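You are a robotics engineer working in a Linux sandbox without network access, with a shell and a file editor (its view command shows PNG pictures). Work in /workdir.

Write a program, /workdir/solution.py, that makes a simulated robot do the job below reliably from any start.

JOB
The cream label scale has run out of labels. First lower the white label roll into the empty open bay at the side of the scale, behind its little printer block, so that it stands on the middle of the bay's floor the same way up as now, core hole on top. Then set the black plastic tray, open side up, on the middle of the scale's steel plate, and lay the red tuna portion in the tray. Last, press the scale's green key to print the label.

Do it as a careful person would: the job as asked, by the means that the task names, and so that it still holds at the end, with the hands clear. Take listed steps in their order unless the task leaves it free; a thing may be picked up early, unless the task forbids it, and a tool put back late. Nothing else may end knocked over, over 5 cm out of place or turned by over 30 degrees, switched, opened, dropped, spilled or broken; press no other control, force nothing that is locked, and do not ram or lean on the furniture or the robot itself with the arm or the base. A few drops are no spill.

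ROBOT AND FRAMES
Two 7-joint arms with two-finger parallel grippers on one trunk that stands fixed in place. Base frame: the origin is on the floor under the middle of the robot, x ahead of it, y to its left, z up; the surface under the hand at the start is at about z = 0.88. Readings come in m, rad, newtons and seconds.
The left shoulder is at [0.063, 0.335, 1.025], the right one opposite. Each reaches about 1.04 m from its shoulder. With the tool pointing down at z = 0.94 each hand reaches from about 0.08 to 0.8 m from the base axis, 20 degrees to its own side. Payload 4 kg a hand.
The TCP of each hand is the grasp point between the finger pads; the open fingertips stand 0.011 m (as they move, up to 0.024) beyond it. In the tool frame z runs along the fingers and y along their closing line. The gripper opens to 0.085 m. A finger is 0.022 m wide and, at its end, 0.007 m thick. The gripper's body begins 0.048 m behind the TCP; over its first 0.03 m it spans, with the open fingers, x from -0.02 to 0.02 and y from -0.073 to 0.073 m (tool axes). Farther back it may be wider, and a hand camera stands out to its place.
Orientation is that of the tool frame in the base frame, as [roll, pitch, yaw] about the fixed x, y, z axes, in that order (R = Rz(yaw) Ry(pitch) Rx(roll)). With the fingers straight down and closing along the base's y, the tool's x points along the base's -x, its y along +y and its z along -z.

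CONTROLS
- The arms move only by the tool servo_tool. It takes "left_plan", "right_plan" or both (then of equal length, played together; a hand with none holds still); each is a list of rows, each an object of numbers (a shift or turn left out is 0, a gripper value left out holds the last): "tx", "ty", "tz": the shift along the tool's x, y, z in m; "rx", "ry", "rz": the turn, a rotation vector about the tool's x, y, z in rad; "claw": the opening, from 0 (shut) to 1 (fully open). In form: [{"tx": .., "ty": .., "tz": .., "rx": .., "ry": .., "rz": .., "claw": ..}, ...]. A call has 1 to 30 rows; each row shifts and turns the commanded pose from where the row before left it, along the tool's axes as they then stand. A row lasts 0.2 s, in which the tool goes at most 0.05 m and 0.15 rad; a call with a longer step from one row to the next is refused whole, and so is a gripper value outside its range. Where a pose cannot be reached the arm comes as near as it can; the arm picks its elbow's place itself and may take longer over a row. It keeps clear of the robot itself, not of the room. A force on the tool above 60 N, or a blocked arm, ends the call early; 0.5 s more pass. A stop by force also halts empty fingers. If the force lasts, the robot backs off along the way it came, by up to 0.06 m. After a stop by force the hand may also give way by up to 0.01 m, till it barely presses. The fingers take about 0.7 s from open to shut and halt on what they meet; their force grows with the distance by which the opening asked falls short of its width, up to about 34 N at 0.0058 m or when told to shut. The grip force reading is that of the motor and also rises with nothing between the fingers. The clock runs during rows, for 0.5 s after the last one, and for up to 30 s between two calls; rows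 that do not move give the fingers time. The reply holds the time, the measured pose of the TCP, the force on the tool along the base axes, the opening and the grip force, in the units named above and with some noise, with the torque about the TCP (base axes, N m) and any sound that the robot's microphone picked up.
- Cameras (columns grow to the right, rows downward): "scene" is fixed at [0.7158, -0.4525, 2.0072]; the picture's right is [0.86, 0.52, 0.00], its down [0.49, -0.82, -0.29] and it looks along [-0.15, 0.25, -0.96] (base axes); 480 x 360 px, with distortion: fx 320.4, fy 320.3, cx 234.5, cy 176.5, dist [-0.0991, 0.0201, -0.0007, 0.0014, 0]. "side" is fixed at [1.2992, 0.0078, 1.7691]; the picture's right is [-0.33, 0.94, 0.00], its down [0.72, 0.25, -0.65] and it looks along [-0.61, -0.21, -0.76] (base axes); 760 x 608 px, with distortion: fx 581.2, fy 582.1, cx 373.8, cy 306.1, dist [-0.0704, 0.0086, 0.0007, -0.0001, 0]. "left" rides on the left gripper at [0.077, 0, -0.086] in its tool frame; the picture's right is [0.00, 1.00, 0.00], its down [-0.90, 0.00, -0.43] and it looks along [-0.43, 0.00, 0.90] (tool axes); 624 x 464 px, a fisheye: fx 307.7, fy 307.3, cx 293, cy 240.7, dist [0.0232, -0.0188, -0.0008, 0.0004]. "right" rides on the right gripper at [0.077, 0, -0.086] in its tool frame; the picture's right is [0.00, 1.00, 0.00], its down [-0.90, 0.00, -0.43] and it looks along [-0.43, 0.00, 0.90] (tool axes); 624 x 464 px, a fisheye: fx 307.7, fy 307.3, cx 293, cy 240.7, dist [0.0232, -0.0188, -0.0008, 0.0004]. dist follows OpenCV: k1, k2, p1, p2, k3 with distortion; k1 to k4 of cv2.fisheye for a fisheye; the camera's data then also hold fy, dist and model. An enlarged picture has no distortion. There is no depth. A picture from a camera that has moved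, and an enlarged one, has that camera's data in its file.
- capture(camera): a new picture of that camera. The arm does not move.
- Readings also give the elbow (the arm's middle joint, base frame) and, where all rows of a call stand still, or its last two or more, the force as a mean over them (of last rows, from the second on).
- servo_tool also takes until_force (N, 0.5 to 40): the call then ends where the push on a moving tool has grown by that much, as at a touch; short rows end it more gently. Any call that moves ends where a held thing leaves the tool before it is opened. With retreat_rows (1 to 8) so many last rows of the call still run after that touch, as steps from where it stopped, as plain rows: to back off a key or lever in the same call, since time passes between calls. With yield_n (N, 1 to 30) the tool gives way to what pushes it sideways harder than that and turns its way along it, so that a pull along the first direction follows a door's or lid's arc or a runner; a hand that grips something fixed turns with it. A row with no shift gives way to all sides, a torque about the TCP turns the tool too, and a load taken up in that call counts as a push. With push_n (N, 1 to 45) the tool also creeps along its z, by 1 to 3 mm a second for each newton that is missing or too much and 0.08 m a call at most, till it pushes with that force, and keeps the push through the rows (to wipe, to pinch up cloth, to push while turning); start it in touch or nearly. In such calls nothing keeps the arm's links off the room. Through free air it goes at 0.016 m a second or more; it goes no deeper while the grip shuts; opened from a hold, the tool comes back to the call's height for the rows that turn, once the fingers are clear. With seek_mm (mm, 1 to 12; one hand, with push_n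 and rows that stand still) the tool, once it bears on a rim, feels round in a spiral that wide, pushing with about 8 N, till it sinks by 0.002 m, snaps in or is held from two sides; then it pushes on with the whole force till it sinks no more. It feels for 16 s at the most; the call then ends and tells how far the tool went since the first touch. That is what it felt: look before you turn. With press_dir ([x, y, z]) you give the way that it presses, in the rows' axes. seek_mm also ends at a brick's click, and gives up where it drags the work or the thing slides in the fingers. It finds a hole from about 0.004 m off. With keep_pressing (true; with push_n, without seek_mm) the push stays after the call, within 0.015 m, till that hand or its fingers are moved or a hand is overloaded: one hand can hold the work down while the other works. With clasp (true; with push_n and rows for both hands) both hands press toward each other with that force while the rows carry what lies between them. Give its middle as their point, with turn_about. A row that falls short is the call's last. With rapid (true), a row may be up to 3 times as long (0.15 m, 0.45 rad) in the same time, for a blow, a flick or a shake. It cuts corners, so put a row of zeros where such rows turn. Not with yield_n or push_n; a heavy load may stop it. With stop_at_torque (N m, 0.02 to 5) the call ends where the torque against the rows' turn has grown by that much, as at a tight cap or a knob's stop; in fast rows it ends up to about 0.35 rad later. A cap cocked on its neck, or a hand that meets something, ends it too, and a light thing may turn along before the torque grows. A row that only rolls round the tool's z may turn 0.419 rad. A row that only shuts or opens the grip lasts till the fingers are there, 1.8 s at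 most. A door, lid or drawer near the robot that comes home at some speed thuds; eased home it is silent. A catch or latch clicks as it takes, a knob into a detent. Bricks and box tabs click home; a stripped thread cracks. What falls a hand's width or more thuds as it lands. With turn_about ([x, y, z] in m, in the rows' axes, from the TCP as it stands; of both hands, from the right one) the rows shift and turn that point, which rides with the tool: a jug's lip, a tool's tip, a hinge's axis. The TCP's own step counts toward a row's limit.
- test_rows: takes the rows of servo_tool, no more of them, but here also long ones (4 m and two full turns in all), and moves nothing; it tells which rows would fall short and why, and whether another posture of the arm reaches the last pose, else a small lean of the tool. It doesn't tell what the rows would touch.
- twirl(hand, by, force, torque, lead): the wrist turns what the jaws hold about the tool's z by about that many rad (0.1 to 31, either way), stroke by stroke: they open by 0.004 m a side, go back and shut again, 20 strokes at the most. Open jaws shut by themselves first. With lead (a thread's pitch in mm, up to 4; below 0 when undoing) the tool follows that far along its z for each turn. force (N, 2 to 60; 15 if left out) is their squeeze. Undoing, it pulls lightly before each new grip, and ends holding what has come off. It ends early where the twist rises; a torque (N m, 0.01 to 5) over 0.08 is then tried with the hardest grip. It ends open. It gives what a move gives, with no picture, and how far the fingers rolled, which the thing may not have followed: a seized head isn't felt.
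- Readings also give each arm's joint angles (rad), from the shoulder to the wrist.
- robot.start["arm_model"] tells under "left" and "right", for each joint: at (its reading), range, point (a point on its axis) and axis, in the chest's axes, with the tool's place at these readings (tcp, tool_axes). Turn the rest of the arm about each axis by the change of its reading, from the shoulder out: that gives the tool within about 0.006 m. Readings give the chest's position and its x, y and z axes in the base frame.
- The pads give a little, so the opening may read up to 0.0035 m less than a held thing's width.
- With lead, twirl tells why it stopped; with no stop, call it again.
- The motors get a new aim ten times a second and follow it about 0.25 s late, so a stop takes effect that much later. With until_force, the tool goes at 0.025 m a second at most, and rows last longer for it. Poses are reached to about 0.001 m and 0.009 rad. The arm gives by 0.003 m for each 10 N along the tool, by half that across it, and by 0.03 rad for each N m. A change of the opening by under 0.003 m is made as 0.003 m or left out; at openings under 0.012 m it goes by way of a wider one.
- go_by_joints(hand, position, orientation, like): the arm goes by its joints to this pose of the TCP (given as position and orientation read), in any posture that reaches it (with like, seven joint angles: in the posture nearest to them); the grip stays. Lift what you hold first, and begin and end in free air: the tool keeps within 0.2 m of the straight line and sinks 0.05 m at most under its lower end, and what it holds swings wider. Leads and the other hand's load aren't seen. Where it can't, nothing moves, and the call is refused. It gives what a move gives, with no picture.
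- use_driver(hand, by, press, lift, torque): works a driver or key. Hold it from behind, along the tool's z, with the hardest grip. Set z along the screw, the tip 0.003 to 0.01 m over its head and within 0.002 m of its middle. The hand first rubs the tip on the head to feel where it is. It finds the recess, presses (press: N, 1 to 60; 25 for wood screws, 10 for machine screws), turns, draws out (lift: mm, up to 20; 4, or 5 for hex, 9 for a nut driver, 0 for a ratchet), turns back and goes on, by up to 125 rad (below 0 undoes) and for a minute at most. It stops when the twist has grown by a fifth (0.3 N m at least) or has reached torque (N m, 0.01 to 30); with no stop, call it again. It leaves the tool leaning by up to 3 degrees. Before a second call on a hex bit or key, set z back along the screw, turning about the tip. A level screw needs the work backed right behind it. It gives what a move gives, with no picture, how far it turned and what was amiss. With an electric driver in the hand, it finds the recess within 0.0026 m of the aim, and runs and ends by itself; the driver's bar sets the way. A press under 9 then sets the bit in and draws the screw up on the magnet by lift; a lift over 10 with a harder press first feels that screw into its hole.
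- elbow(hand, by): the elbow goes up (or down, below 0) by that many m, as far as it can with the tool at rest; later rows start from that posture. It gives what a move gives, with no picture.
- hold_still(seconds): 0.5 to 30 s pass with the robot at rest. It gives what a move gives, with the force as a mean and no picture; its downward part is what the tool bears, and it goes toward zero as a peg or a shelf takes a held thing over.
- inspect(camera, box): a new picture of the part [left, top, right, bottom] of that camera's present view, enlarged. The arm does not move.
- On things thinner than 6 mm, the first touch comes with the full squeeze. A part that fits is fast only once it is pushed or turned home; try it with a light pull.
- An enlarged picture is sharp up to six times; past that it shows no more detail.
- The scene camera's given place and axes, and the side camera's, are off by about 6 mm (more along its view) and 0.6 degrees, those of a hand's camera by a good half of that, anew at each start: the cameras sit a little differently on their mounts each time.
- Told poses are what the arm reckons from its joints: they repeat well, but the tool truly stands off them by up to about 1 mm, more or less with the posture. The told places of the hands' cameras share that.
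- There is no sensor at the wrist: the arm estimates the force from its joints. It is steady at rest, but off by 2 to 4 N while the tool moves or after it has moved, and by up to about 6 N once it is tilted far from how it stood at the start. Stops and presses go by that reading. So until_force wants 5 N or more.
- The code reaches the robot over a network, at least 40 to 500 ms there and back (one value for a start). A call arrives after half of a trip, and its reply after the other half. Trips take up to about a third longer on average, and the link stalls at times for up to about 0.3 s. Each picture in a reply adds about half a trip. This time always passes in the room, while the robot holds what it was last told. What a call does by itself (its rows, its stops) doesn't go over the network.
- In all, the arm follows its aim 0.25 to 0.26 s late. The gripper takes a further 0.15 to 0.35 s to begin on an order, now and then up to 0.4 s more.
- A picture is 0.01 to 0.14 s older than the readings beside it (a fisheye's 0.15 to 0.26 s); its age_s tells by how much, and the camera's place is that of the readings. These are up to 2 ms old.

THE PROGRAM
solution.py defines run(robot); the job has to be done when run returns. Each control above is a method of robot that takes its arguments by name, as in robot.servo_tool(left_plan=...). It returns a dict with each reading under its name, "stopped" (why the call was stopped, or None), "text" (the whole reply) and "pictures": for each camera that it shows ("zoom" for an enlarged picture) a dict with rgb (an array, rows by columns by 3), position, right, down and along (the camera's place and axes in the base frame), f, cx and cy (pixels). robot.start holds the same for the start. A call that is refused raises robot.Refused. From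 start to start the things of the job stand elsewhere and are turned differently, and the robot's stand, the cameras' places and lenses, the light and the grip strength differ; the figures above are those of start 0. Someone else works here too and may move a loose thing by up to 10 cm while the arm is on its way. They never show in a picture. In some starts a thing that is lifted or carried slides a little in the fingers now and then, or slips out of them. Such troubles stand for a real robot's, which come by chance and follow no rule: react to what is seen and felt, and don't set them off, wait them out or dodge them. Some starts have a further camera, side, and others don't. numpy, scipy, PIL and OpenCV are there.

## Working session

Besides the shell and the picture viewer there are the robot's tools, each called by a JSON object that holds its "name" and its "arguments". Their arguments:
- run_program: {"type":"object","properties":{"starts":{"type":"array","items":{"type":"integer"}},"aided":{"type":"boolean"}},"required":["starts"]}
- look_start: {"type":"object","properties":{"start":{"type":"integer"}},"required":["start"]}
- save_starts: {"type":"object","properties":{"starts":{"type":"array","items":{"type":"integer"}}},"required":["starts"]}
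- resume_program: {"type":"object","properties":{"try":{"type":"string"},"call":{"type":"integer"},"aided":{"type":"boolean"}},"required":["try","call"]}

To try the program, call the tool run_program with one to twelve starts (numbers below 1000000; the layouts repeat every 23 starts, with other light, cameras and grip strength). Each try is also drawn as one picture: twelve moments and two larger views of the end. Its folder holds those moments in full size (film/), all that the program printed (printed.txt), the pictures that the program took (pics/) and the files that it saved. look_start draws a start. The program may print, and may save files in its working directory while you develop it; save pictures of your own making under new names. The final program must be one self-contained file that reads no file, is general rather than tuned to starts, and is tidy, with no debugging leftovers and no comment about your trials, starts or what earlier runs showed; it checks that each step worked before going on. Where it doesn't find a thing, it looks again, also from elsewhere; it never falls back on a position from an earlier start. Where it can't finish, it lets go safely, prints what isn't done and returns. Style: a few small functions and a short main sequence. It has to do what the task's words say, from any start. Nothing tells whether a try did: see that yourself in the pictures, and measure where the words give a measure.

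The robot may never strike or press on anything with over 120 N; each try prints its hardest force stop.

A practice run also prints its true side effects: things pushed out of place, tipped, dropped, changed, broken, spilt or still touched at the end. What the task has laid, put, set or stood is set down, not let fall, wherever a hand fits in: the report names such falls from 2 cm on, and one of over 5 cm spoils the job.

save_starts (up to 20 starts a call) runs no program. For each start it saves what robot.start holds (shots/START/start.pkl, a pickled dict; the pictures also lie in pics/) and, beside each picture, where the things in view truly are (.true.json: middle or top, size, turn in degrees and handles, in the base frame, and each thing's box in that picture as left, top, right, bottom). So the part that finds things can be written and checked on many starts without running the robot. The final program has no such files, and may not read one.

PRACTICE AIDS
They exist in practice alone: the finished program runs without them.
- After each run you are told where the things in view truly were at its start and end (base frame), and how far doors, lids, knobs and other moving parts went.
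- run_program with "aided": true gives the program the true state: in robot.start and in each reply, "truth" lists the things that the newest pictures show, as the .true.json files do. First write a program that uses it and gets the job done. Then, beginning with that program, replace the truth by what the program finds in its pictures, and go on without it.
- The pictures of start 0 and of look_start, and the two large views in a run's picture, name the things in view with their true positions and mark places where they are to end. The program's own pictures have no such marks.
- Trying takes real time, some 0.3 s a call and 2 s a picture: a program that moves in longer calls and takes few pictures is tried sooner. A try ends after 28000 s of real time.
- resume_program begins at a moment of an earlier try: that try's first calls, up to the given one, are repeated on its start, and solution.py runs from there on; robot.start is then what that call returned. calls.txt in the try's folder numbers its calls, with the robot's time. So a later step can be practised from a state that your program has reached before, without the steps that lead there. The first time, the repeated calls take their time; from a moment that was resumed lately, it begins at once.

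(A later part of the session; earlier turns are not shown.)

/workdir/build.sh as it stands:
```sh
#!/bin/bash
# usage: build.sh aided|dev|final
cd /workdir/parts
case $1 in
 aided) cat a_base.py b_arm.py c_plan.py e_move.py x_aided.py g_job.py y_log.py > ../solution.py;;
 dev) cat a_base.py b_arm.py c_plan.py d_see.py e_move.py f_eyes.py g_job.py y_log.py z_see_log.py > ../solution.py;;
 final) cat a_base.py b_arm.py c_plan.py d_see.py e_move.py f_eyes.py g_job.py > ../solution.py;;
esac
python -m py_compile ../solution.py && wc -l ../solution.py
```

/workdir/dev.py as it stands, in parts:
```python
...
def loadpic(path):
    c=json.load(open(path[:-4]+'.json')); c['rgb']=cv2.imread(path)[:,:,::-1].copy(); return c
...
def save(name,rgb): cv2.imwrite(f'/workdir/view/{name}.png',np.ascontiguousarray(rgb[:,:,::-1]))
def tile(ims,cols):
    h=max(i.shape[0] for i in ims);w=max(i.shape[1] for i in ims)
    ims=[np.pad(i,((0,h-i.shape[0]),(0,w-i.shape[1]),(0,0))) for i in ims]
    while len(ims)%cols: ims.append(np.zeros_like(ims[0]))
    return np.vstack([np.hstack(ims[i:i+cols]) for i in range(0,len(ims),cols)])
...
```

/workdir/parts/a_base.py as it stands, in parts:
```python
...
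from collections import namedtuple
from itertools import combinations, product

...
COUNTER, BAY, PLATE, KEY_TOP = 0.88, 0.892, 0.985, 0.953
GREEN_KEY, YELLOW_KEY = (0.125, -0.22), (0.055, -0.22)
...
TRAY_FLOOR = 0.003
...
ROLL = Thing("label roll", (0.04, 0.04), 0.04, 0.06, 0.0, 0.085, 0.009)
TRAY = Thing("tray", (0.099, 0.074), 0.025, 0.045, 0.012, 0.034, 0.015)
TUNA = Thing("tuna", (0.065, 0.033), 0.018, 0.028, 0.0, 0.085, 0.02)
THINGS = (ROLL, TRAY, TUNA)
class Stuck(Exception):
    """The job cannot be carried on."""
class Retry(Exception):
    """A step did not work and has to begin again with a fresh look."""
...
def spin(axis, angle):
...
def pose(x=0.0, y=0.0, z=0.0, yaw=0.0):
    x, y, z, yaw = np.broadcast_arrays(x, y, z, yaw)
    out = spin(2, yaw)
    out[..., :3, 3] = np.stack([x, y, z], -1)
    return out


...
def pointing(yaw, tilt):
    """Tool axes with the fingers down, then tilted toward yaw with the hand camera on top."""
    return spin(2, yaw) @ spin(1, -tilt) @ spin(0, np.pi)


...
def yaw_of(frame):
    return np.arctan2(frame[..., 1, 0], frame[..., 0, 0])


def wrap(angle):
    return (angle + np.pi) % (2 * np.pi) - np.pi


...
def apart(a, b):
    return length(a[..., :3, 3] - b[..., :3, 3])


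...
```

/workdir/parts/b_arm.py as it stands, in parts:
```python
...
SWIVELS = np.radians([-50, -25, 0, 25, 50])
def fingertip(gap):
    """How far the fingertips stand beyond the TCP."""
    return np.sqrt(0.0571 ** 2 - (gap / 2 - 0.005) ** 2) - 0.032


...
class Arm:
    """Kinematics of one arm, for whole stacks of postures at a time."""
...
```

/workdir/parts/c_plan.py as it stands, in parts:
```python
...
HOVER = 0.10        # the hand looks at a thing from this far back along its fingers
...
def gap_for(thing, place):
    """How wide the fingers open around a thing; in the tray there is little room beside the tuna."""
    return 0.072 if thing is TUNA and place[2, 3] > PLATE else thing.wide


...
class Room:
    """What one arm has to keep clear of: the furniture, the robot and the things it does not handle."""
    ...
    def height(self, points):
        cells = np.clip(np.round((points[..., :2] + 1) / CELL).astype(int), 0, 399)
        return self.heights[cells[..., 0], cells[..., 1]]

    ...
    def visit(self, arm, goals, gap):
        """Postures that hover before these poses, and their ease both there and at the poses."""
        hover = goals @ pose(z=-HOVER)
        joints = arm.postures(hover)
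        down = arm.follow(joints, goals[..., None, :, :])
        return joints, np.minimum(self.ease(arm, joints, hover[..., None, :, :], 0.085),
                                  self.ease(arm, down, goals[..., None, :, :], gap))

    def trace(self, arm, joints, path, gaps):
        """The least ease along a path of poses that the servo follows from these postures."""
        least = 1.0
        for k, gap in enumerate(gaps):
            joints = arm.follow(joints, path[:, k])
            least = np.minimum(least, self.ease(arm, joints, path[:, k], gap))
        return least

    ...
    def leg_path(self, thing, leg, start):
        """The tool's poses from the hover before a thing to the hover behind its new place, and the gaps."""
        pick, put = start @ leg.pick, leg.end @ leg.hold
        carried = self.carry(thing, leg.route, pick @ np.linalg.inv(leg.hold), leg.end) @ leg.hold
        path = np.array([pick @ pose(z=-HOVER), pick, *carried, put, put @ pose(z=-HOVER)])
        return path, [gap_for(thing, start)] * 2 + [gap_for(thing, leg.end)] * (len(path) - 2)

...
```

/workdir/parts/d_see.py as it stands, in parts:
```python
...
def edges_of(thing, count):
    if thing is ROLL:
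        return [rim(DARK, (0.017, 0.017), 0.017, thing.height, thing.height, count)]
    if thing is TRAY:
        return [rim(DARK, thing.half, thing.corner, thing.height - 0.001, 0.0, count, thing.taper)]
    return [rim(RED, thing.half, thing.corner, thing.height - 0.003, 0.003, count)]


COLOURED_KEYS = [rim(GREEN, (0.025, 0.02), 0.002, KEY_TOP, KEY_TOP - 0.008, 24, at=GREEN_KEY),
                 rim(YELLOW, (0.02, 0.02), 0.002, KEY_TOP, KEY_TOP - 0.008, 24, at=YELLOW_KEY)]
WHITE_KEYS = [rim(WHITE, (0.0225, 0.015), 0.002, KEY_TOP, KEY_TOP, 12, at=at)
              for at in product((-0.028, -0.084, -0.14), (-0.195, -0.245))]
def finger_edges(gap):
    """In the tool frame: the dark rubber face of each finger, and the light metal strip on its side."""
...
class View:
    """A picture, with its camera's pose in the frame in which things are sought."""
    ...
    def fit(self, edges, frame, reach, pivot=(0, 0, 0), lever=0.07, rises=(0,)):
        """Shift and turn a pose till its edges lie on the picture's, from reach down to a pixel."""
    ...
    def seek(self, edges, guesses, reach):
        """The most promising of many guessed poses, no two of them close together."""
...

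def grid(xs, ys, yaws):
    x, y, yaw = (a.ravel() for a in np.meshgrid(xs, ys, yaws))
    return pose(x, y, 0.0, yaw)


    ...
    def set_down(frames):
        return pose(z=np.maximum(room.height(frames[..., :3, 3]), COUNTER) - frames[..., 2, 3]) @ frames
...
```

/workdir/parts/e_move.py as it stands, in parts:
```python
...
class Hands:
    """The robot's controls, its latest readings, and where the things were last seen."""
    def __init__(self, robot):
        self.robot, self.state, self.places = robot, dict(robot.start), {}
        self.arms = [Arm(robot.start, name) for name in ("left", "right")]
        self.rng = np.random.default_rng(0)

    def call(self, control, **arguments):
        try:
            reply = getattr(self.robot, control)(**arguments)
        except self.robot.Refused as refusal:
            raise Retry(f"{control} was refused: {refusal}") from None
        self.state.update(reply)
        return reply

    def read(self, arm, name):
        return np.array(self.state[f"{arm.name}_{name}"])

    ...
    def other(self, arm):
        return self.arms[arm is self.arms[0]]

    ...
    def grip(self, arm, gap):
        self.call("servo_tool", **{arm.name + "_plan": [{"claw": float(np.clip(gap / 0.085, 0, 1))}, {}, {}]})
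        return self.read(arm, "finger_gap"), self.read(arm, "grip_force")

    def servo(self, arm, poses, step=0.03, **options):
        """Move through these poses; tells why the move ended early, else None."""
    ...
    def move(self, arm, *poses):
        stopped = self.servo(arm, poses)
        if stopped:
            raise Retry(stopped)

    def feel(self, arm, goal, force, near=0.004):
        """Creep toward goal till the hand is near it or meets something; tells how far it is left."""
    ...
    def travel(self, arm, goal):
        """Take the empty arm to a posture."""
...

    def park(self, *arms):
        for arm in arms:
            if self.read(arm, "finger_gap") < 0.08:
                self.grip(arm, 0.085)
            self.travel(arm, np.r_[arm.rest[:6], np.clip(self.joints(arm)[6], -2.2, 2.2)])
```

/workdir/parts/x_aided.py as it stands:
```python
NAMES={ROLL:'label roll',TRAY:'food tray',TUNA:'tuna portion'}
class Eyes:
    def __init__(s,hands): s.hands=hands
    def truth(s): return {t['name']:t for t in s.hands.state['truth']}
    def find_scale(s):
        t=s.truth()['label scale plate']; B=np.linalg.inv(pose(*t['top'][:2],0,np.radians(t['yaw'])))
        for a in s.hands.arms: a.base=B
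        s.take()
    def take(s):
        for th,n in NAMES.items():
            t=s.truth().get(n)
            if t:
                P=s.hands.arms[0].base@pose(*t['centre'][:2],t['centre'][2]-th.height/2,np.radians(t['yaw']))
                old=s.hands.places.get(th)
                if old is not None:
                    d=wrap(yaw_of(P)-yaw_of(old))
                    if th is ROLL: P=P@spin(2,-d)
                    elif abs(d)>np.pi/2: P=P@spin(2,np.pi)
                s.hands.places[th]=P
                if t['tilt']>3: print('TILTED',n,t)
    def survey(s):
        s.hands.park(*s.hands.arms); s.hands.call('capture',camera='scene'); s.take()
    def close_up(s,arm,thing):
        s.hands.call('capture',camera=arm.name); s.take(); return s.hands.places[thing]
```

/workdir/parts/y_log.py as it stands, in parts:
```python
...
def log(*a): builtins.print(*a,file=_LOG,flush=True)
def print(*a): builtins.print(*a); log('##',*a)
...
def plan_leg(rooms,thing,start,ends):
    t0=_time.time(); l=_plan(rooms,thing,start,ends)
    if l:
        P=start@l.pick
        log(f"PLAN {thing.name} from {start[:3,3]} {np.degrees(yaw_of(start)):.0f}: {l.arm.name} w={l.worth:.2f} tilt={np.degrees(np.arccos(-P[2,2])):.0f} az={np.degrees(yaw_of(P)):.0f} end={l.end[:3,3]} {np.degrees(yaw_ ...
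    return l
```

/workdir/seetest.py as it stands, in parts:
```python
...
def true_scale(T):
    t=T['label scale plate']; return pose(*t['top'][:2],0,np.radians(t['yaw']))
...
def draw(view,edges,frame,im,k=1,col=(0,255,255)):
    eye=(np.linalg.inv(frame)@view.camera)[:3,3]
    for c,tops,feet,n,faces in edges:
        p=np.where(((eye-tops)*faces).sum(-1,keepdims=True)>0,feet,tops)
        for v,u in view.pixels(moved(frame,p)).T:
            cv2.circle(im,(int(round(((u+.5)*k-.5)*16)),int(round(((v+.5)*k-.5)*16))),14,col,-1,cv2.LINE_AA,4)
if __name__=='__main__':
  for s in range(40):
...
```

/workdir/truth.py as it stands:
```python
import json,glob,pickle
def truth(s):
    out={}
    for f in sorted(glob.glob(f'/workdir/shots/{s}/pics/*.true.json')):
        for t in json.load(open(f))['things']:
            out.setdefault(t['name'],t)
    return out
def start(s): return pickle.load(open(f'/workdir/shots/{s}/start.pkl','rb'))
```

View /workdir/view/cal1.png

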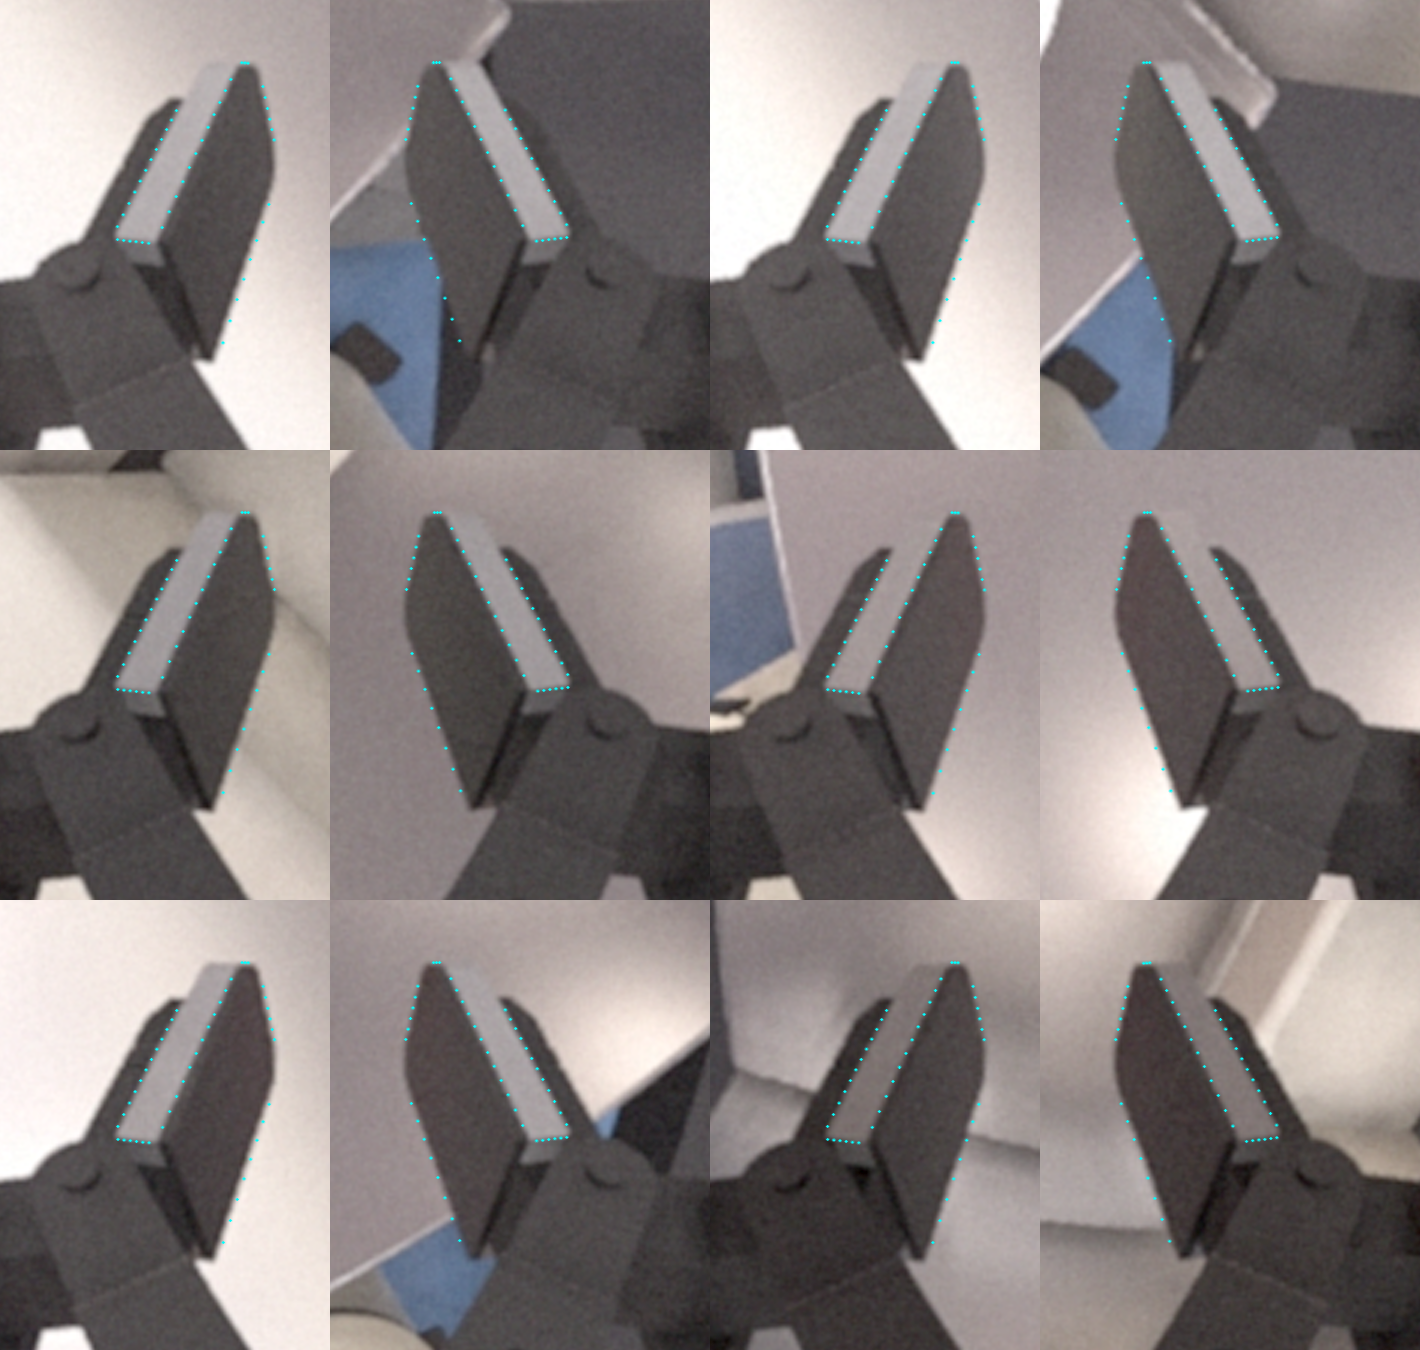

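```bash
cd /workdir
python - <<'E'
s=open('parts/d_see.py').read()
a=s.index('def grid(')
s=s[:a]+'''def grid(*ranges):
    return pose(*(a.ravel() for a in np.meshgrid(*ranges)))


def best_of(fits):
    return max(fits, key=lambda fit: fit[0])


def hand_in(view, gap):
    """The score and the pose in which the hand appears to its own camera, which sits a little off."""
    edges, shifts = finger_edges(gap), np.linspace(-0.012, 0.012, 9)
    return best_of(view.fit(edges, guess, 0.003, lever=0.045, rises=(0, -1, 1))
                   for guess in view.seek(edges, grid(shifts, shifts, shifts), 0.002))


def scale_in(view):
    """The score and the pose of the scale, found by its keys."""
    back, pivot = np.linalg.inv(pose(*GREEN_KEY)), (0.09, GREEN_KEY[1], KEY_TOP)
    spots = view.seek(COLOURED_KEYS[:1], grid(np.arange(-0.2, 1.3, 0.01), np.arange(-1, 1, 0.01)) @ back, 0.012)
    turns = pose(*GREEN_KEY, 0, np.radians(range(0, 360, 8))) @ back
    guess = view.seek(COLOURED_KEYS, np.concatenate([spot @ turns for spot in spots]), 0.01)[0]
    score, guess = view.fit(COLOURED_KEYS, guess, 0.01, pivot, 0.05)
    return score, view.fit(COLOURED_KEYS + WHITE_KEYS, guess, 0.006, pivot, 0.2)[1]


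def thing_in(view, thing, room, near=None):
    """The score and the pose of a thing, sought on every top of the counter or only near a place."""
    yaws = [0] if thing is ROLL else np.radians(range(0, 180, 15))
    guesses = grid(np.arange(-0.24, 0.6, 0.012), np.arange(-0.68, 0.2, 0.012), 0, yaws)
    guesses[:, 2, 3] = np.maximum(room.height(guesses[:, :3, 3]), COUNTER)
    if near is not None:
        guesses = guesses[apart(guesses, near) < 0.13]
    return best_of(view.fit(edges_of(thing, 64), guess, 0.012)
                   for guess in view.seek(edges_of(thing, 20), guesses, 0.012))


'''
open('parts/d_see.py','w').write(s)

s=open('parts/e_move.py').read()
a=s.index('    def park(')
s=s[:a]+'''    def park(self, *arms):
        for arm in arms:
            if self.read(arm, "finger_gap") < 0.08:
                self.grip(arm, 0.085)
            self.travel(arm, np.r_[arm.rest[:6], np.clip(self.joints(arm)[6], -2.2, 2.2)])

    def approach(self, arms, spot, offset, gap=0.085):
        """Hover before a spot with the arm and in the direction that suit best; tells both."""
        yaws, tilts = (a.ravel() for a in np.meshgrid(np.radians(range(0, 360, 20)), np.radians([0, 15, 30, 42])))
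        tools, options = pose(*spot) @ pointing(yaws, tilts) @ offset, []
        for arm in arms:
            joints, ease = self.room(arm).visit(arm, tools, gap)
            worths = np.where(ease > 0.1, ease - 0.3 * tilts[:, None] - 0.1 * abs(SWIVELS), -np.inf)
            k, swivel = np.unravel_index(worths.argmax(), worths.shape)
            options.append((worths.max(), arm, joints[k, swivel], tools[k]))
        value, arm, joints, tool = best_of(options)
        if value == -np.inf:
            raise Retry("no hand gets there")
        self.travel(arm, joints)
        return arm, tool


'''
open('parts/e_move.py','w').write(s)
E
cat > parts/f_eyes.py <<'E'
# ---------------------------------------------------------------- looking

SEEN = 0.42     # the least score of a fit that is believed
LOOKOUTS = [(0.43, 0.0), (0.42, -0.3), (0.2, -0.48), (0.12, 0.0)]


class Eyes:
    """Finds the scale and the things, and keeps the places that the hands go by up to date."""

    def __init__(self, hands):
        self.hands, self.frames = hands, {}
        self.cameras = [name for name in ("scene", "side") if name in hands.robot.start["pictures"]]
        self.offsets = {arm: (0.0, np.eye(4)) for arm in hands.arms}

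    def capture(self, camera):
        return self.hands.call("capture", camera=camera)["pictures"][camera]

    def hand_view(self, arm):
        """A picture from the open hand, its camera's pose corrected by where the fingers appear."""
        self.hands.call("hold_still", seconds=0.5)
        tool = self.hands.tool(arm)
        view = View(self.capture(arm.name), np.linalg.inv(tool) @ arm.base)
        self.offsets[arm] = best_of([self.offsets[arm], hand_in(view, 0.0851)])
        view.camera = tool @ np.linalg.inv(self.offsets[arm][1]) @ view.camera
        return view

    def fixed_views(self):
        """Pictures from the fixed cameras, each placed by the keys that it sees, which cancels its error."""
        for camera in self.cameras:
            picture = self.capture(camera)
            if camera not in self.frames:
                score, scale = scale_in(View(picture, np.eye(4)))
                if score > SEEN:
                    self.frames[camera] = np.linalg.inv(scale)
            if camera in self.frames:
                yield View(picture, self.frames[camera])

    def find_scale(self):
        """Put the arms in the scale's frame: roughly by a fixed camera, then finely from over the keys."""
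        hands, left = self.hands, self.hands.arms[0]
        view = next(self.fixed_views(), None)
        if view is None:
            hands.move(left, pose(z=0.05) @ hands.tool(left))
            raise Retry("the scale's keys are not to be seen")
        for arm in hands.arms:
            arm.base = next(iter(self.frames.values()))
        for thing in THINGS:
            self.spot(view, thing)
        hands.approach([left], (0.03, GREEN_KEY[1], KEY_TOP), pose(-0.02, 0, -0.04))
        score, scale = scale_in(self.hand_view(left))
        if score < SEEN or apart(scale, np.eye(4)) > 0.06:
            raise Retry("the hand's camera does not see the keys where they should be")
        for arm in hands.arms:
            arm.base = np.linalg.inv(scale) @ arm.base

    def spot(self, view, thing, near=None, doubt=0.0):
        """Note where a view shows a thing, unless that is within doubt of its known place; False if unseen."""
        places, (arm, other) = self.hands.places, self.hands.arms
        supports = {TRAY: places[TRAY]} if thing is TUNA and TRAY in places else {}
        score, place = thing_in(view, thing, Room(supports, other, other.rest), near)
        if score < SEEN:
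            return False
        known = places.get(thing, place)
        turn = wrap(yaw_of(known) - yaw_of(place))
        place = place @ spin(2, turn if thing is ROLL else np.pi * np.round(turn / np.pi))
        unmoved = apart(place, known) < doubt and abs(wrap(yaw_of(known) - yaw_of(place))) < 10 * doubt
        places[thing] = known if unmoved else place
        return True

    def survey(self):
        """Find every thing: with the arms out of the way, or else from close above the counter."""
        hands, missing = self.hands, list(THINGS)
        hands.park(*hands.arms)
        for view in self.fixed_views():
            missing = [thing for thing in missing if not self.spot(view, thing, doubt=0.012)]
            if not missing:
                return
        for x, y in [hands.places[thing][:2, 3] for thing in missing if thing in hands.places] + LOOKOUTS:
            with suppress(Retry):
                arm, _ = hands.approach(hands.arms, (x, y, PLATE + 0.04), pose(-0.02, 0, -0.04))
                view = self.hand_view(arm)
                missing = [thing for thing in missing if not self.spot(view, thing)]
                hands.park(arm)
            if not missing:
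                return
        raise Retry(f"the {missing[0].name} is not to be seen")

    def close_up(self, arm, thing):
        """The exact place of a thing that the hand hovers before."""
        if not self.spot(self.hand_view(arm), thing, self.hands.places[thing]):
            raise Retry(f"the {thing.name} is not before the hand")
        return self.hands.places[thing]


E
cat > parts/g_job.py <<'E'
# ---------------------------------------------------------------- the job

TUNA_GRIP = 0.0575      # firm enough to carry the tuna, too wide to crush it


def goals_of(thing, places):
    """The poses in which a thing may end, the best one first."""
    if thing is ROLL:
        return pose(0.2375, 0.014, BAY, np.radians(range(0, 360, 15)))
    yaws = np.radians([0, 180, 15, 195, -15, 165])
    return pose(0, 0, PLATE, yaws) if thing is TRAY else places[TRAY] @ pose(0, 0, TRAY_FLOOR, yaws)


def still_to_place(hands):
    """The things, in the job's order, that have not been set down in their places or have left them."""
    return [thing for thing in THINGS if thing not in hands.set_down
            or apart(hands.places[thing], goals_of(thing, hands.places)[0]) > thing.slack]


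def close_on(hands, arm, thing):
    """Shut the fingers on a thing and tell whether they hold it."""
    gap, force = hands.grip(arm, TUNA_GRIP if thing is TUNA else 0.0)
    least, most = {ROLL: (0.074, 0.083), TRAY: (0.001, 0.012), TUNA: (TUNA_GRIP, 0.072)}[thing]
    return least < gap < most and force > 4.5


def take(hands, eyes, leg, thing):
    """Aim the hand by its own camera and grip the thing; tells the path on which to carry it."""
    arm = leg.arm
    for back in (0.085, 0.05):
        place, room = eyes.close_up(arm, thing), hands.room(arm, thing)
        path, gaps = room.leg_path(thing, leg, place)
        if room.trace(arm, hands.joints(arm)[None], path[None], gaps)[0] < 0.08:
            raise Retry(f"the {thing.name} lies elsewhere than planned for")
        hands.move(arm, path[1] @ pose(z=-back))
    if gaps[0] < 0.085:
        hands.grip(arm, gaps[0])
    if hands.feel(arm, path[1], 7) > 0.007:
        raise Retry(f"the fingers met something above the {thing.name}")
    hands.set_down.discard(thing)
    if not close_on(hands, arm, thing):
        raise Retry(f"the {thing.name} is not in the grip")
    return path[2:-1]


def put(hands, arm, thing, path):
    """Carry the held thing along its path and lower it till it is borne."""
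    for k in range(0, len(path) - 1, 6):
        hands.move(arm, *path[k:min(k + 6, len(path) - 1)])
    hands.feel(arm, pose(z=-0.003) @ path[-1], 6, near=0.007)
    hands.set_down.add(thing)


def let_go(hands, arm, gap):
    hands.grip(arm, gap)
    hands.servo(arm, [hands.tool(arm) @ pose(z=-0.04)], 0.005, until_force=12)
    hands.servo(arm, [hands.tool(arm) @ pose(z=0.04 - HOVER)])
    hands.grip(arm, 0.085)


def bring(hands, eyes, thing):
    """Take a thing to its place, or to a spot from where it can be taken there, and see where it stands."""
    rooms = {arm: hands.room(arm, thing) for arm in hands.arms}
    leg = plan_leg(rooms, thing, hands.places[thing], goals_of(thing, hands.places))
    if leg is None:
        raise Retry(f"no way to handle the {thing.name} where it lies")
    hands.travel(leg.arm, leg.joints)
    gap = gap_for(thing, hands.places[thing])
    try:
        path = take(hands, eyes, leg, thing)
        gap = gap_for(thing, leg.end)
        put(hands, leg.arm, thing, path)
    finally:
        let_go(hands, leg.arm, gap)
    hands.places[thing] = leg.end
    eyes.close_up(leg.arm, thing)


def place_things(hands, eyes):
    """Bring the things to their places, in order, till a fresh look shows them all there."""
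    for _ in range(30):
        try:
            eyes.survey()
            if not still_to_place(hands):
                return
            bring(hands, eyes, still_to_place(hands)[0])
        except Retry as reason:
            print(f"Looking again: {reason}.")
    raise Stuck("too many attempts")


def press_key(hands):
    """Press the green key with the tips of the shut fingers till it clicks."""
    arm, above = hands.approach(hands.arms, (*GREEN_KEY, KEY_TOP + 0.008), pose(0.008, 0, -fingertip(0)), 0.0)
    hands.grip(arm, 0.0)
    hands.feel(arm, above, 8)
    for force in (10, 16, 24):
        hands.servo(arm, [pose(z=-0.017) @ above], 0.003, until_force=force)
        clicked = "click" in hands.state["text"]
        hands.servo(arm, [above])
        if clicked:
            break
    hands.servo(arm, [above @ pose(z=-HOVER)])
    if not clicked:
        raise Stuck("the green key did not click")


def persist(step, *arguments):
    """Do a step, and again if it does not work."""
    for _ in range(4):
        try:
            return step(*arguments)
        except Retry as reason:
            print(f"Trying again: {reason}.")
    raise Stuck("a step failed time after time")


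def run(robot):
    hands = Hands(robot)
    eyes = Eyes(hands)
    try:
        persist(eyes.find_scale)
        place_things(hands, eyes)
        persist(press_key, hands)
        print("Done: the roll, the tray and the tuna are in place and the green key has clicked.")
    except Stuck as reason:
        undone = [f"placing the {thing.name}" for thing in still_to_place(hands)] + ["printing the label"]
        print(f"Stopped: {reason}. Not done: {', '.join(undone)}.")
    if eyes.frames:
        with suppress(Retry):
            hands.park(*hands.arms)
E
sed -i 's/^from itertools import/from contextlib import suppress\nfrom itertools import/' parts/a_base.py
sed -i 's/self.robot, self.state, self.places = robot, dict(robot.start), {}/self.robot, self.state, self.places, self.set_down = robot, dict(robot.start), {}, set()/' parts/e_move.py
cat > parts/z_see_log.py <<'E'

# development logging of the vision against the truth (aided runs only log it, never use it)
_NAMES={ROLL:'label roll',TRAY:'food tray',TUNA:'tuna portion'}
_H={}
_init=Eyes.__init__
def _i(self,hands): _H['h']=hands; _H['T']={t['name']:t for t in hands.state.get('truth',[])}; _init(self,hands)
Eyes.__init__=_i
def _true_scale():
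    t=_H['T'].get('label scale plate'); return None if t is None else pose(*t['top'][:2],0,np.radians(t['yaw']))
def _err(A,B,sym=2*np.pi):
    return np.r_[(A[:3,3]-B[:3,3])*1000,np.degrees((yaw_of(A)-yaw_of(B)+sym/2)%sym-sym/2)].round(1)
import pickle as _pk
_DATA=[]
_thing_in=thing_in
def thing_in(view,thing,room,near=None):
    sc,P=_thing_in(view,thing,room,near); h=_H['h']; S=_true_scale(); extra=''; Q=None
    t={t['name']:t for t in h.state.get('truth',[])}.get(_NAMES[thing])
    if t and S is not None:
        B=h.arms[0].base if view.lens['model']=='fisheye' else np.linalg.inv(S)
        Q=B@pose(*t['centre'][:2],t['centre'][2]-thing.height/2,np.radians(t['yaw'])); extra=f"err {_err(P,Q,np.pi)[:3 if thing is ROLL else 4]} tilt {t['tilt']}"
    log(f"SEE {view.lens['model']} {thing.name} {sc:.2f} {P[:3,3]} {np.degrees(yaw_of(P)):.0f} {extra}")
    _DATA.append(dict(call=h.ncall,thing=thing.name,camera=view.camera,near=near,score=sc,found=P,true=Q,truth=t,places={k.name:v for k,v in h.places.items()},base=h.arms[0].base))
    _pk.dump(_DATA,open('see.pkl','wb'))
    return sc,P
_find=Eyes.find_scale
def _f(self):
    _find(self); S=_true_scale()
    if S is not None:
        E=self.hands.arms[0].base@S
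        log('SCALE err at key',_err(E@pose(*GREEN_KEY),pose(*GREEN_KEY)),'at bay',_err(E@pose(.2375,.014),pose(.2375,.014)))
Eyes.find_scale=_f
_hand_in=hand_in
def hand_in(view,gap):
    sc,F=_hand_in(view,gap); log(f'HAND {sc:.2f}',_err(F,np.eye(4))); return sc,F
E
./build.sh dev
```

```text
989 ../solution.py
```

{"name": "run_program", "arguments": {"starts": [1,9,0,2], "aided": true}}

```text
start 1: the program ran to its end; ended at 18 s after 11 calls; force stops 0; side effects: none; picture: runs/019_start1/film.png
truly, at the start (base frame, m): label roll middle [0.329, -0.107, 0.91], turned -61.0 degrees; label roll bay top [0.603, -0.165, 0.892], turned 135.0 degrees; food tray middle [0.655, 0.137, 0.902], turned 161.0 degrees; label scale plate top [0.778, -0.325, 0.985], turned 135.0 degrees; tuna portion middle [0.814, 0.322, 0.894], turned -144.0 degrees; label scale print key middle [0.845, -0.081, 0.946], slid to -0.0 (shut 0.0, open 0.005)
truly, at the end (base frame, m): label roll middle [0.329, -0.107, 0.91], turned -61.0 degrees; label roll bay top [0.603, -0.165, 0.892], turned 135.0 degrees; food tray middle [0.655, 0.137, 0.902], turned 161.0 degrees; label scale plate top [0.778, -0.325, 0.985], turned 135.0 degrees; tuna portion middle [0.814, 0.322, 0.894], turned -144.0 degrees; label scale print key middle [0.845, -0.081, 0.946], slid to -0.0 (shut 0.0, open 0.005)
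truly, parts that move: label scale print key slides from 0 (shut) to 5 (open) mm: -0 at the start, -0 to -0 on the way, -0 at the end
Trying again: no hand gets there.
Trying again: no hand gets there.
Trying again: no hand gets there.
Trying again: no hand gets there.
Stopped: a step failed time after time. Not done: placing the label roll, placing the tray, placing the tuna, printing the label.

start 9: the program ran to its end; ended at 204 s after 96 calls; force stops 0; side effects: none; picture: runs/019_start9/film.png
truly, at the start (base frame, m): label roll middle [0.367, 0.169, 0.91], turned -53.0 degrees; label roll bay top [0.593, 0.31, 0.892], turned 180.0 degrees; food tray middle [0.446, 0.566, 0.902], turned -25.0 degrees; label scale plate top [0.83, 0.32, 0.985], turned 180.0 degrees; tuna portion middle [0.639, 0.803, 0.894], turned 72.0 degrees; label scale print key middle [0.705, 0.54, 0.946], slid to -0.0 (shut 0.0, open 0.005)
truly, at the end (base frame, m): label roll middle [0.593, 0.305, 0.922], turned 32.0 degrees; label roll bay top [0.593, 0.31, 0.892], turned 180.0 degrees; food tray middle [0.829, 0.32, 1.007], turned 0.0 degrees; label scale plate top [0.83, 0.32, 0.985], turned 180.0 degrees; tuna portion middle [0.832, 0.316, 1.003], turned -2.0 degrees; label scale print key middle [0.705, 0.54, 0.946], slid to -0.0 (shut 0.0, open 0.005)
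truly, parts that move: label scale print key slides from 0 (shut) to 5 (open) mm: -0 at the start, -0 to 5 on the way, -0 at the end; label scale tare key slides from 0 (shut) to 5 (open) mm: -0 at the start, -0 to -0 on the way, -0 at the end; label scale pan slides from -3 (shut) to 9 (open) mm: -0 at the start, -0 to 0.4 on the way, 0.1 at the end; label scale clam key slides from 0 (shut) to 5 (open) mm: -0 at the start, -0 to -0 on the way, -0 at the end; label scale salmon key slides from 0 (shut) to 5 (open) mm: -0 at the start, -0 to -0 on the way, -0 at the end; label scale bass key slides from 0 (shut) to 5 (open) mm: -0 at the start, -0 to -0 on the way, -0 at the end; label scale octopus key slides from 0 (shut) to 5 (open) mm: -0 at the start, -0 to -0 on the way, -0 at the end; label scale prawn key slides from 0 (shut) to 5 (open) mm: -0 at the start, -0 to -0 on the way, -0 at the end
Done: the roll, the tray and the tuna are in place and the green key has clicked.

start 0: the program ran to its end; ended at 18 s after 11 calls; force stops 0; side effects: none; picture: runs/019_start0/film.png
truly, at the start (base frame, m): label roll middle [0.393, -0.246, 0.91], turned -149.0 degrees; label roll bay top [0.603, -0.235, 0.892], turned 135.0 degrees; food tray middle [0.569, 0.052, 0.902], turned -57.0 degrees; label scale plate top [0.778, -0.396, 0.985], turned 135.0 degrees; tuna portion middle [0.887, 0.035, 0.894], turned -70.0 degrees; label scale print key middle [0.845, -0.152, 0.946], slid to -0.0 (shut 0.0, open 0.005)
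truly, at the end (base frame, m): label roll middle [0.393, -0.246, 0.91], turned -149.0 degrees; label roll bay top [0.603, -0.235, 0.892], turned 135.0 degrees; food tray middle [0.569, 0.052, 0.902], turned -57.0 degrees; label scale plate top [0.778, -0.396, 0.985], turned 135.0 degrees; tuna portion middle [0.887, 0.035, 0.894], turned -70.0 degrees; label scale print key middle [0.845, -0.152, 0.946], slid to -0.0 (shut 0.0, open 0.005)
truly, parts that move: label scale print key slides from 0 (shut) to 5 (open) mm: -0 at the start, -0 to -0 on the way, -0 at the end
Trying again: no hand gets there.
Trying again: no hand gets there.
Trying again: no hand gets there.
Trying again: no hand gets there.
Stopped: a step failed time after time. Not done: placing the label roll, placing the tray, placing the tuna, printing the label.

start 2: the program ran to its end; ended at 25 s after 14 calls; force stops 0; side effects: none; picture: runs/019_start2/film.png
truly, at the start (base frame, m): label roll middle [0.528, -0.129, 0.91], turned -66.0 degrees; label roll bay top [0.639, -0.2, 0.892], turned 135.0 degrees; food tray middle [0.576, 0.086, 0.902], turned 34.0 degrees; label scale plate top [0.813, -0.361, 0.985], turned 135.0 degrees; tuna portion middle [0.702, 0.304, 0.894], turned -132.0 degrees; label scale print key middle [0.88, -0.117, 0.946], slid to -0.0 (shut 0.0, open 0.005)
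truly, at the end (base frame, m): label roll middle [0.528, -0.129, 0.91], turned -66.0 degrees; label roll bay top [0.639, -0.2, 0.892], turned 135.0 degrees; food tray middle [0.576, 0.086, 0.902], turned 34.0 degrees; label scale plate top [0.813, -0.361, 0.985], turned 135.0 degrees; tuna portion middle [0.702, 0.304, 0.894], turned -132.0 degrees; label scale print key middle [0.88, -0.117, 0.946], slid to -0.0 (shut 0.0, open 0.005)
truly, parts that move: label scale print key slides from 0 (shut) to 5 (open) mm: -0 at the start, -0 to -0 on the way, -0 at the end
Trying again: no hand gets there.
Trying again: no hand gets there.
Trying again: no hand gets there.
Trying again: no hand gets there.
Stopped: a step failed time after time. Not done: placing the label roll, placing the tray, placing the tuna, printing the label.
```

```bash
cd /workdir && grep -E "SEE|HAND|SCALE|##|PLAN" runs/019_start9/log.txt | cut -c1-170; cat > looktest.py <<'E'
from seetest import *
for s in range(0,12):
    S=start(s); B=np.linalg.inv(true_scale(truth(s))); arms=[Arm(S,n) for n in('left','right')]
    for a in arms: a.base=B
    out=f'{s} yaw {np.degrees(yaw_of(B)):.0f}'
    for spot,off in (((0.03,-0.22,KEY_TOP),pose(-0.02,0,-0.04)),((0.07,-0.22,KEY_TOP),pose(-0.02,0,-0.04)),((0.1,-0.22,KEY_TOP),pose(-0.02,0,-0.04))):
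      for oj in (np.array(S['right_joint angles']),arms[1].rest):
        yaws,tilts=(a.ravel() for a in np.meshgrid(np.radians(range(0,360,20)),np.radians([0,15,30,42,55])))
        tools=pose(*spot)@pointing(yaws,tilts)@off
        j,e=Room({},arms[1],oj).visit(arms[0],tools,0.085); e=e.max(1).reshape(5,-1).max(1)
        out+=' | '+' '.join(f'{max(x,-1):.1f}' for x in e[2:])
    print(out)
E
python looktest.py
```

```text
SEE radial label roll 0.83 [0.466 0.153 0.88 ] 19 err [ 3.1  1.9 -0. ] tilt 0
SEE radial tray 0.55 [ 0.392 -0.238  0.88 ] 149 err [ 7.9  7.6  0.5 -6.4] tilt 0
SEE radial tuna 0.67 [ 0.192 -0.486  0.88 ] 71 err [ 1.4 -3.1 -0.  -1.2] tilt 0
HAND 0.76 [-0.2  1.2  0.2  0.6]
SCALE err at key [ 0.2  0.1  0.  -0.1] at bay [ 0.5  0.   0.  -0.1]
SEE radial label roll 0.83 [0.466 0.153 0.88 ] -19 err [ 3.1  1.7 -0. ] tilt 0
SEE radial tray 0.64 [ 0.387 -0.248  0.88 ] 156 err [ 3.2 -1.7  0.5  1.1] tilt 0
SEE radial tuna 0.67 [ 0.192 -0.486  0.88 ] 71 err [ 1.4 -3.1 -0.  -1.1] tilt 0
PLAN label roll from [0.466 0.153 0.88 ] 19: left w=0.80 tilt=32 az=34 end=[0.237 0.014 0.892] 105 via=[] q=[ 0.1  0.5  0.   1.5 -0.3  1.6  2.5] 0.5s
HAND 0.74 [-0.1  1.3 -0.4  0.6]
SEE fisheye label roll 0.77 [0.464 0.151 0.88 ] 10 err [ 0.2  0.1 -0. ] tilt 0
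HAND 0.74 [-0.1  1.1 -0.   0.6]
SEE fisheye label roll 0.76 [0.464 0.151 0.88 ] -1 err [ 0.1  0.3 -0. ] tilt 0
HAND 0.72 [0.1 1.  0.1 0.7]
SEE fisheye label roll 0.77 [0.236 0.015 0.892] -3 err [-1.   0.3  0. ] tilt 0
SEE radial label roll 0.83 [0.239 0.016 0.892] 21 err [1.6 1.3 0. ] tilt 0
SEE radial tray 0.64 [ 0.388 -0.248  0.88 ] 155 err [ 4.3 -2.2  0.5  0.3] tilt 0
SEE radial tuna 0.67 [ 0.192 -0.486  0.88 ] 71 err [ 1.4 -3.1 -0.  -1.2] tilt 0
PLAN tray from [ 0.387 -0.248  0.88 ] 156: left w=0.88 tilt=29 az=160 end=[0.    0.    0.985] 180 via=[] q=[-1.   0.5  0.   1.4 -0.5  1.3  1.6] 0.2s
HAND 0.70 [ 0.   0.9 -0.2  0.2]
SEE fisheye tray 0.62 [ 0.384 -0.246  0.88 ] 156 err [-0.7  0.4  0.5  0.9] tilt 0
HAND 0.67 [0.1 1.1 0.2 0.4]
SEE fisheye tray 0.61 [ 0.383 -0.245  0.88 ] 156 err [-0.9  0.7  0.5  0.8] tilt 0
HAND 0.64 [0.1 1.  0.3 0.5]
SEE fisheye tray 0.50 [-0.001  0.003  0.985] -1 err [-2.1  2.6  0.5 -0.5] tilt 0
SEE radial label roll 0.83 [0.239 0.017 0.892] 15 err [1.9 1.5 0. ] tilt 0
SEE radial tray 0.54 [0.001 0.008 0.985] 2 err [0.4 7.9 0.5 1.6] tilt 0
SEE radial tuna 0.67 [ 0.192 -0.486  0.88 ] 71 err [ 1.4 -3.1 -0.  -1.2] tilt 0
PLAN tuna from [ 0.192 -0.486  0.88 ] 71: left w=0.75 tilt=36 az=-109 end=[-0.001  0.003  0.988] -1 via=[(0.44, -0.37), (0.19, -0.12)] q=[-1.   0.9 -1.1  1.3  1.5  1.3 -1
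HAND 0.75 [-0.1  1.4  0.6  0.6]
SEE fisheye tuna 0.47 [ 0.19  -0.484  0.88 ] 75 err [-1.4 -0.8 -0.   2.9] tilt 0
HAND 0.74 [-0.1  1.1  0.2  0.6]
SEE fisheye tuna 0.42 [ 0.192 -0.484  0.88 ] 73 err [ 1.2 -1.5 -0.   0.6] tilt 0
HAND 0.41 [ 0.1  1.8 -0.4  1.9]
SEE fisheye tuna 0.66 [-0.002  0.004  0.988] -1 err [-0.2 -0.3 -1.   1.4] tilt 0
SEE radial label roll 0.83 [0.239 0.017 0.892] 15 err [1.9 1.5 0. ] tilt 0
SEE radial tray 0.57 [-0.    -0.002  0.985] 0 err [-1.1 -2.   0.5  0.1] tilt 0
SEE radial tuna 0.69 [-0.002  0.005  0.988] -1 err [-0.4  0.8 -1.   0.6] tilt 0
## Done: the roll, the tray and the tuna are in place and the green key has clicked.
0 yaw -135 | -1.0 -1.0 -0.0 | -1.0 -1.0 -0.0 | -1.0 -1.0 -1.0 | -1.0 -1.0 -1.0 | -1.0 0.4 0.5 | -1.0 0.4 0.5
1 yaw -135 | -1.0 -1.0 -1.0 | -1.0 -1.0 -1.0 | -1.0 0.4 -1.0 | -1.0 0.4 -1.0 | -1.0 1.0 0.8 | -1.0 1.0 0.8
2 yaw -135 | -1.0 -1.0 -0.3 | -1.0 -1.0 -0.3 | -1.0 -1.0 -0.1 | -1.0 -1.0 -0.1 | -1.0 0.2 -1.0 | -1.0 0.2 -1.0
3 yaw -180 | 1.0 1.0 -1.0 | 1.0 1.0 -1.0 | 1.0 1.0 -1.0 | 1.0 1.0 -1.0 | 1.0 1.0 1.0 | 1.0 1.0 1.0
4 yaw -180 | 1.0 1.0 -1.0 | 1.0 1.0 -1.0 | 1.0 1.0 -1.0 | 1.0 1.0 -1.0 | 1.0 1.0 1.0 | 1.0 1.0 1.0
5 yaw -180 | 1.0 1.0 -0.1 | 1.0 1.0 -0.1 | 1.0 1.0 -1.0 | 1.0 1.0 -1.0 | 1.0 1.0 1.0 | 1.0 1.0 1.0
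6 yaw -135 | -1.0 -1.0 -0.3 | -1.0 -1.0 -0.3 | -1.0 -1.0 -0.0 | -1.0 -1.0 -0.0 | -1.0 0.2 -1.0 | -1.0 0.2 -1.0
7 yaw -135 | -1.0 -1.0 -0.0 | -1.0 -1.0 -0.0 | -1.0 -1.0 -1.0 | -1.0 -1.0 -1.0 | -1.0 0.4 0.5 | -1.0 0.4 0.5
8 yaw -135 | -1.0 -1.0 -0.0 | -1.0 -1.0 -0.0 | -1.0 -1.0 -1.0 | -1.0 -1.0 -1.0 | -1.0 0.4 0.5 | -1.0 0.4 0.5
9 yaw -180 | 1.0 1.0 -1.0 | 1.0 1.0 -1.0 | 1.0 1.0 -0.1 | 1.0 1.0 -0.1 | 1.0 1.0 1.0 | 1.0 1.0 1.0
10 yaw -135 | -1.0 -1.0 -0.0 | -1.0 -1.0 -0.0 | -1.0 -1.0 -1.0 | -1.0 -1.0 -1.0 | -1.0 0.4 0.5 | -1.0 0.4 0.5
11 yaw -180 | 1.0 1.0 -1.0 | 1.0 1.0 -1.0 | 1.0 1.0 -0.1 | 1.0 1.0 -0.1 | 1.0 1.0 1.0 | 1.0 1.0 1.0
```

```bash
cd /workdir && cat > replay.py <<'E'
from seetest import *
from dev import loadpic
import pickle,glob,os
BY={t.name:t for t in THINGS}
def cases(run):
    for d in pickle.load(open(f'{run}/see.pkl','rb')):
        f=glob.glob(f"{run}/pics/{d['call']:03d}_*.png")
        if not f: continue
        pic=loadpic(f[0]); v=View(pic,np.eye(4)); v.camera=d['camera']; d['view']=v; d['file']=f[0]; d['thing']=BY[d['thing']]
        yield d
def show(d,P=None,k=1):
    v=d['view']; im=cv2.resize(v.lens['rgb'],None,fx=k,fy=k,interpolation=cv2.INTER_CUBIC); draw(v,edges_of(d['thing'],64),d['found'] if P is None else P,im,k)
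    cv2.putText(im,f"{d['file'][5:]} {d['score']:.2f}",(5,15),0,0.5,(0,255,0),1); return im
if __name__=='__main__':
    run=sys.argv[1]; names=sys.argv[2].split(',')
    save('fits',tile([show(d) for d in cases(run) if d['thing'].name in names and d['view'].lens['model']=='fisheye'][:9],3))
E
python replay.py runs/019_start9 tray,tuna
```

```text
(no output)
```

View /workdir/view/fits.png

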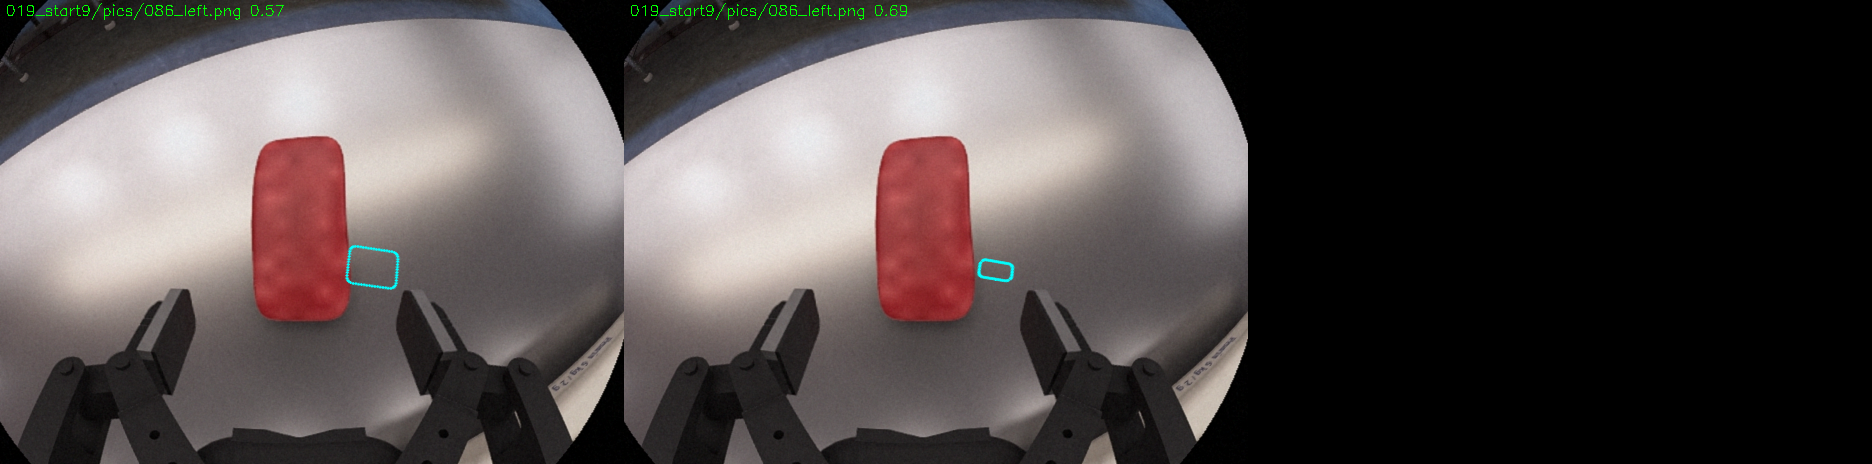

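```bash
cd /workdir && python - <<'E'
s=open('replay.py').read()
s=s.replace('''    for d in pickle.load(open(f'{run}/see.pkl','rb')):
        f=glob.glob(f"{run}/pics/{d['call']:03d}_*.png")
        if not f: continue
''','''    calls=[int(l.split()[0]) for l in open(f'{run}/log.txt') if ' capture ' in l]
    files=[f for f in sorted(glob.glob(f'{run}/pics/*.png')) if '/000_' not in f]
    for d in pickle.load(open(f'{run}/see.pkl','rb')):
        f=[files[calls.index(d['call'])]]
''')
open('replay.py','w').write(s)
E
python replay.py runs/019_start9 tray,tuna
```

```text
(no output)
```

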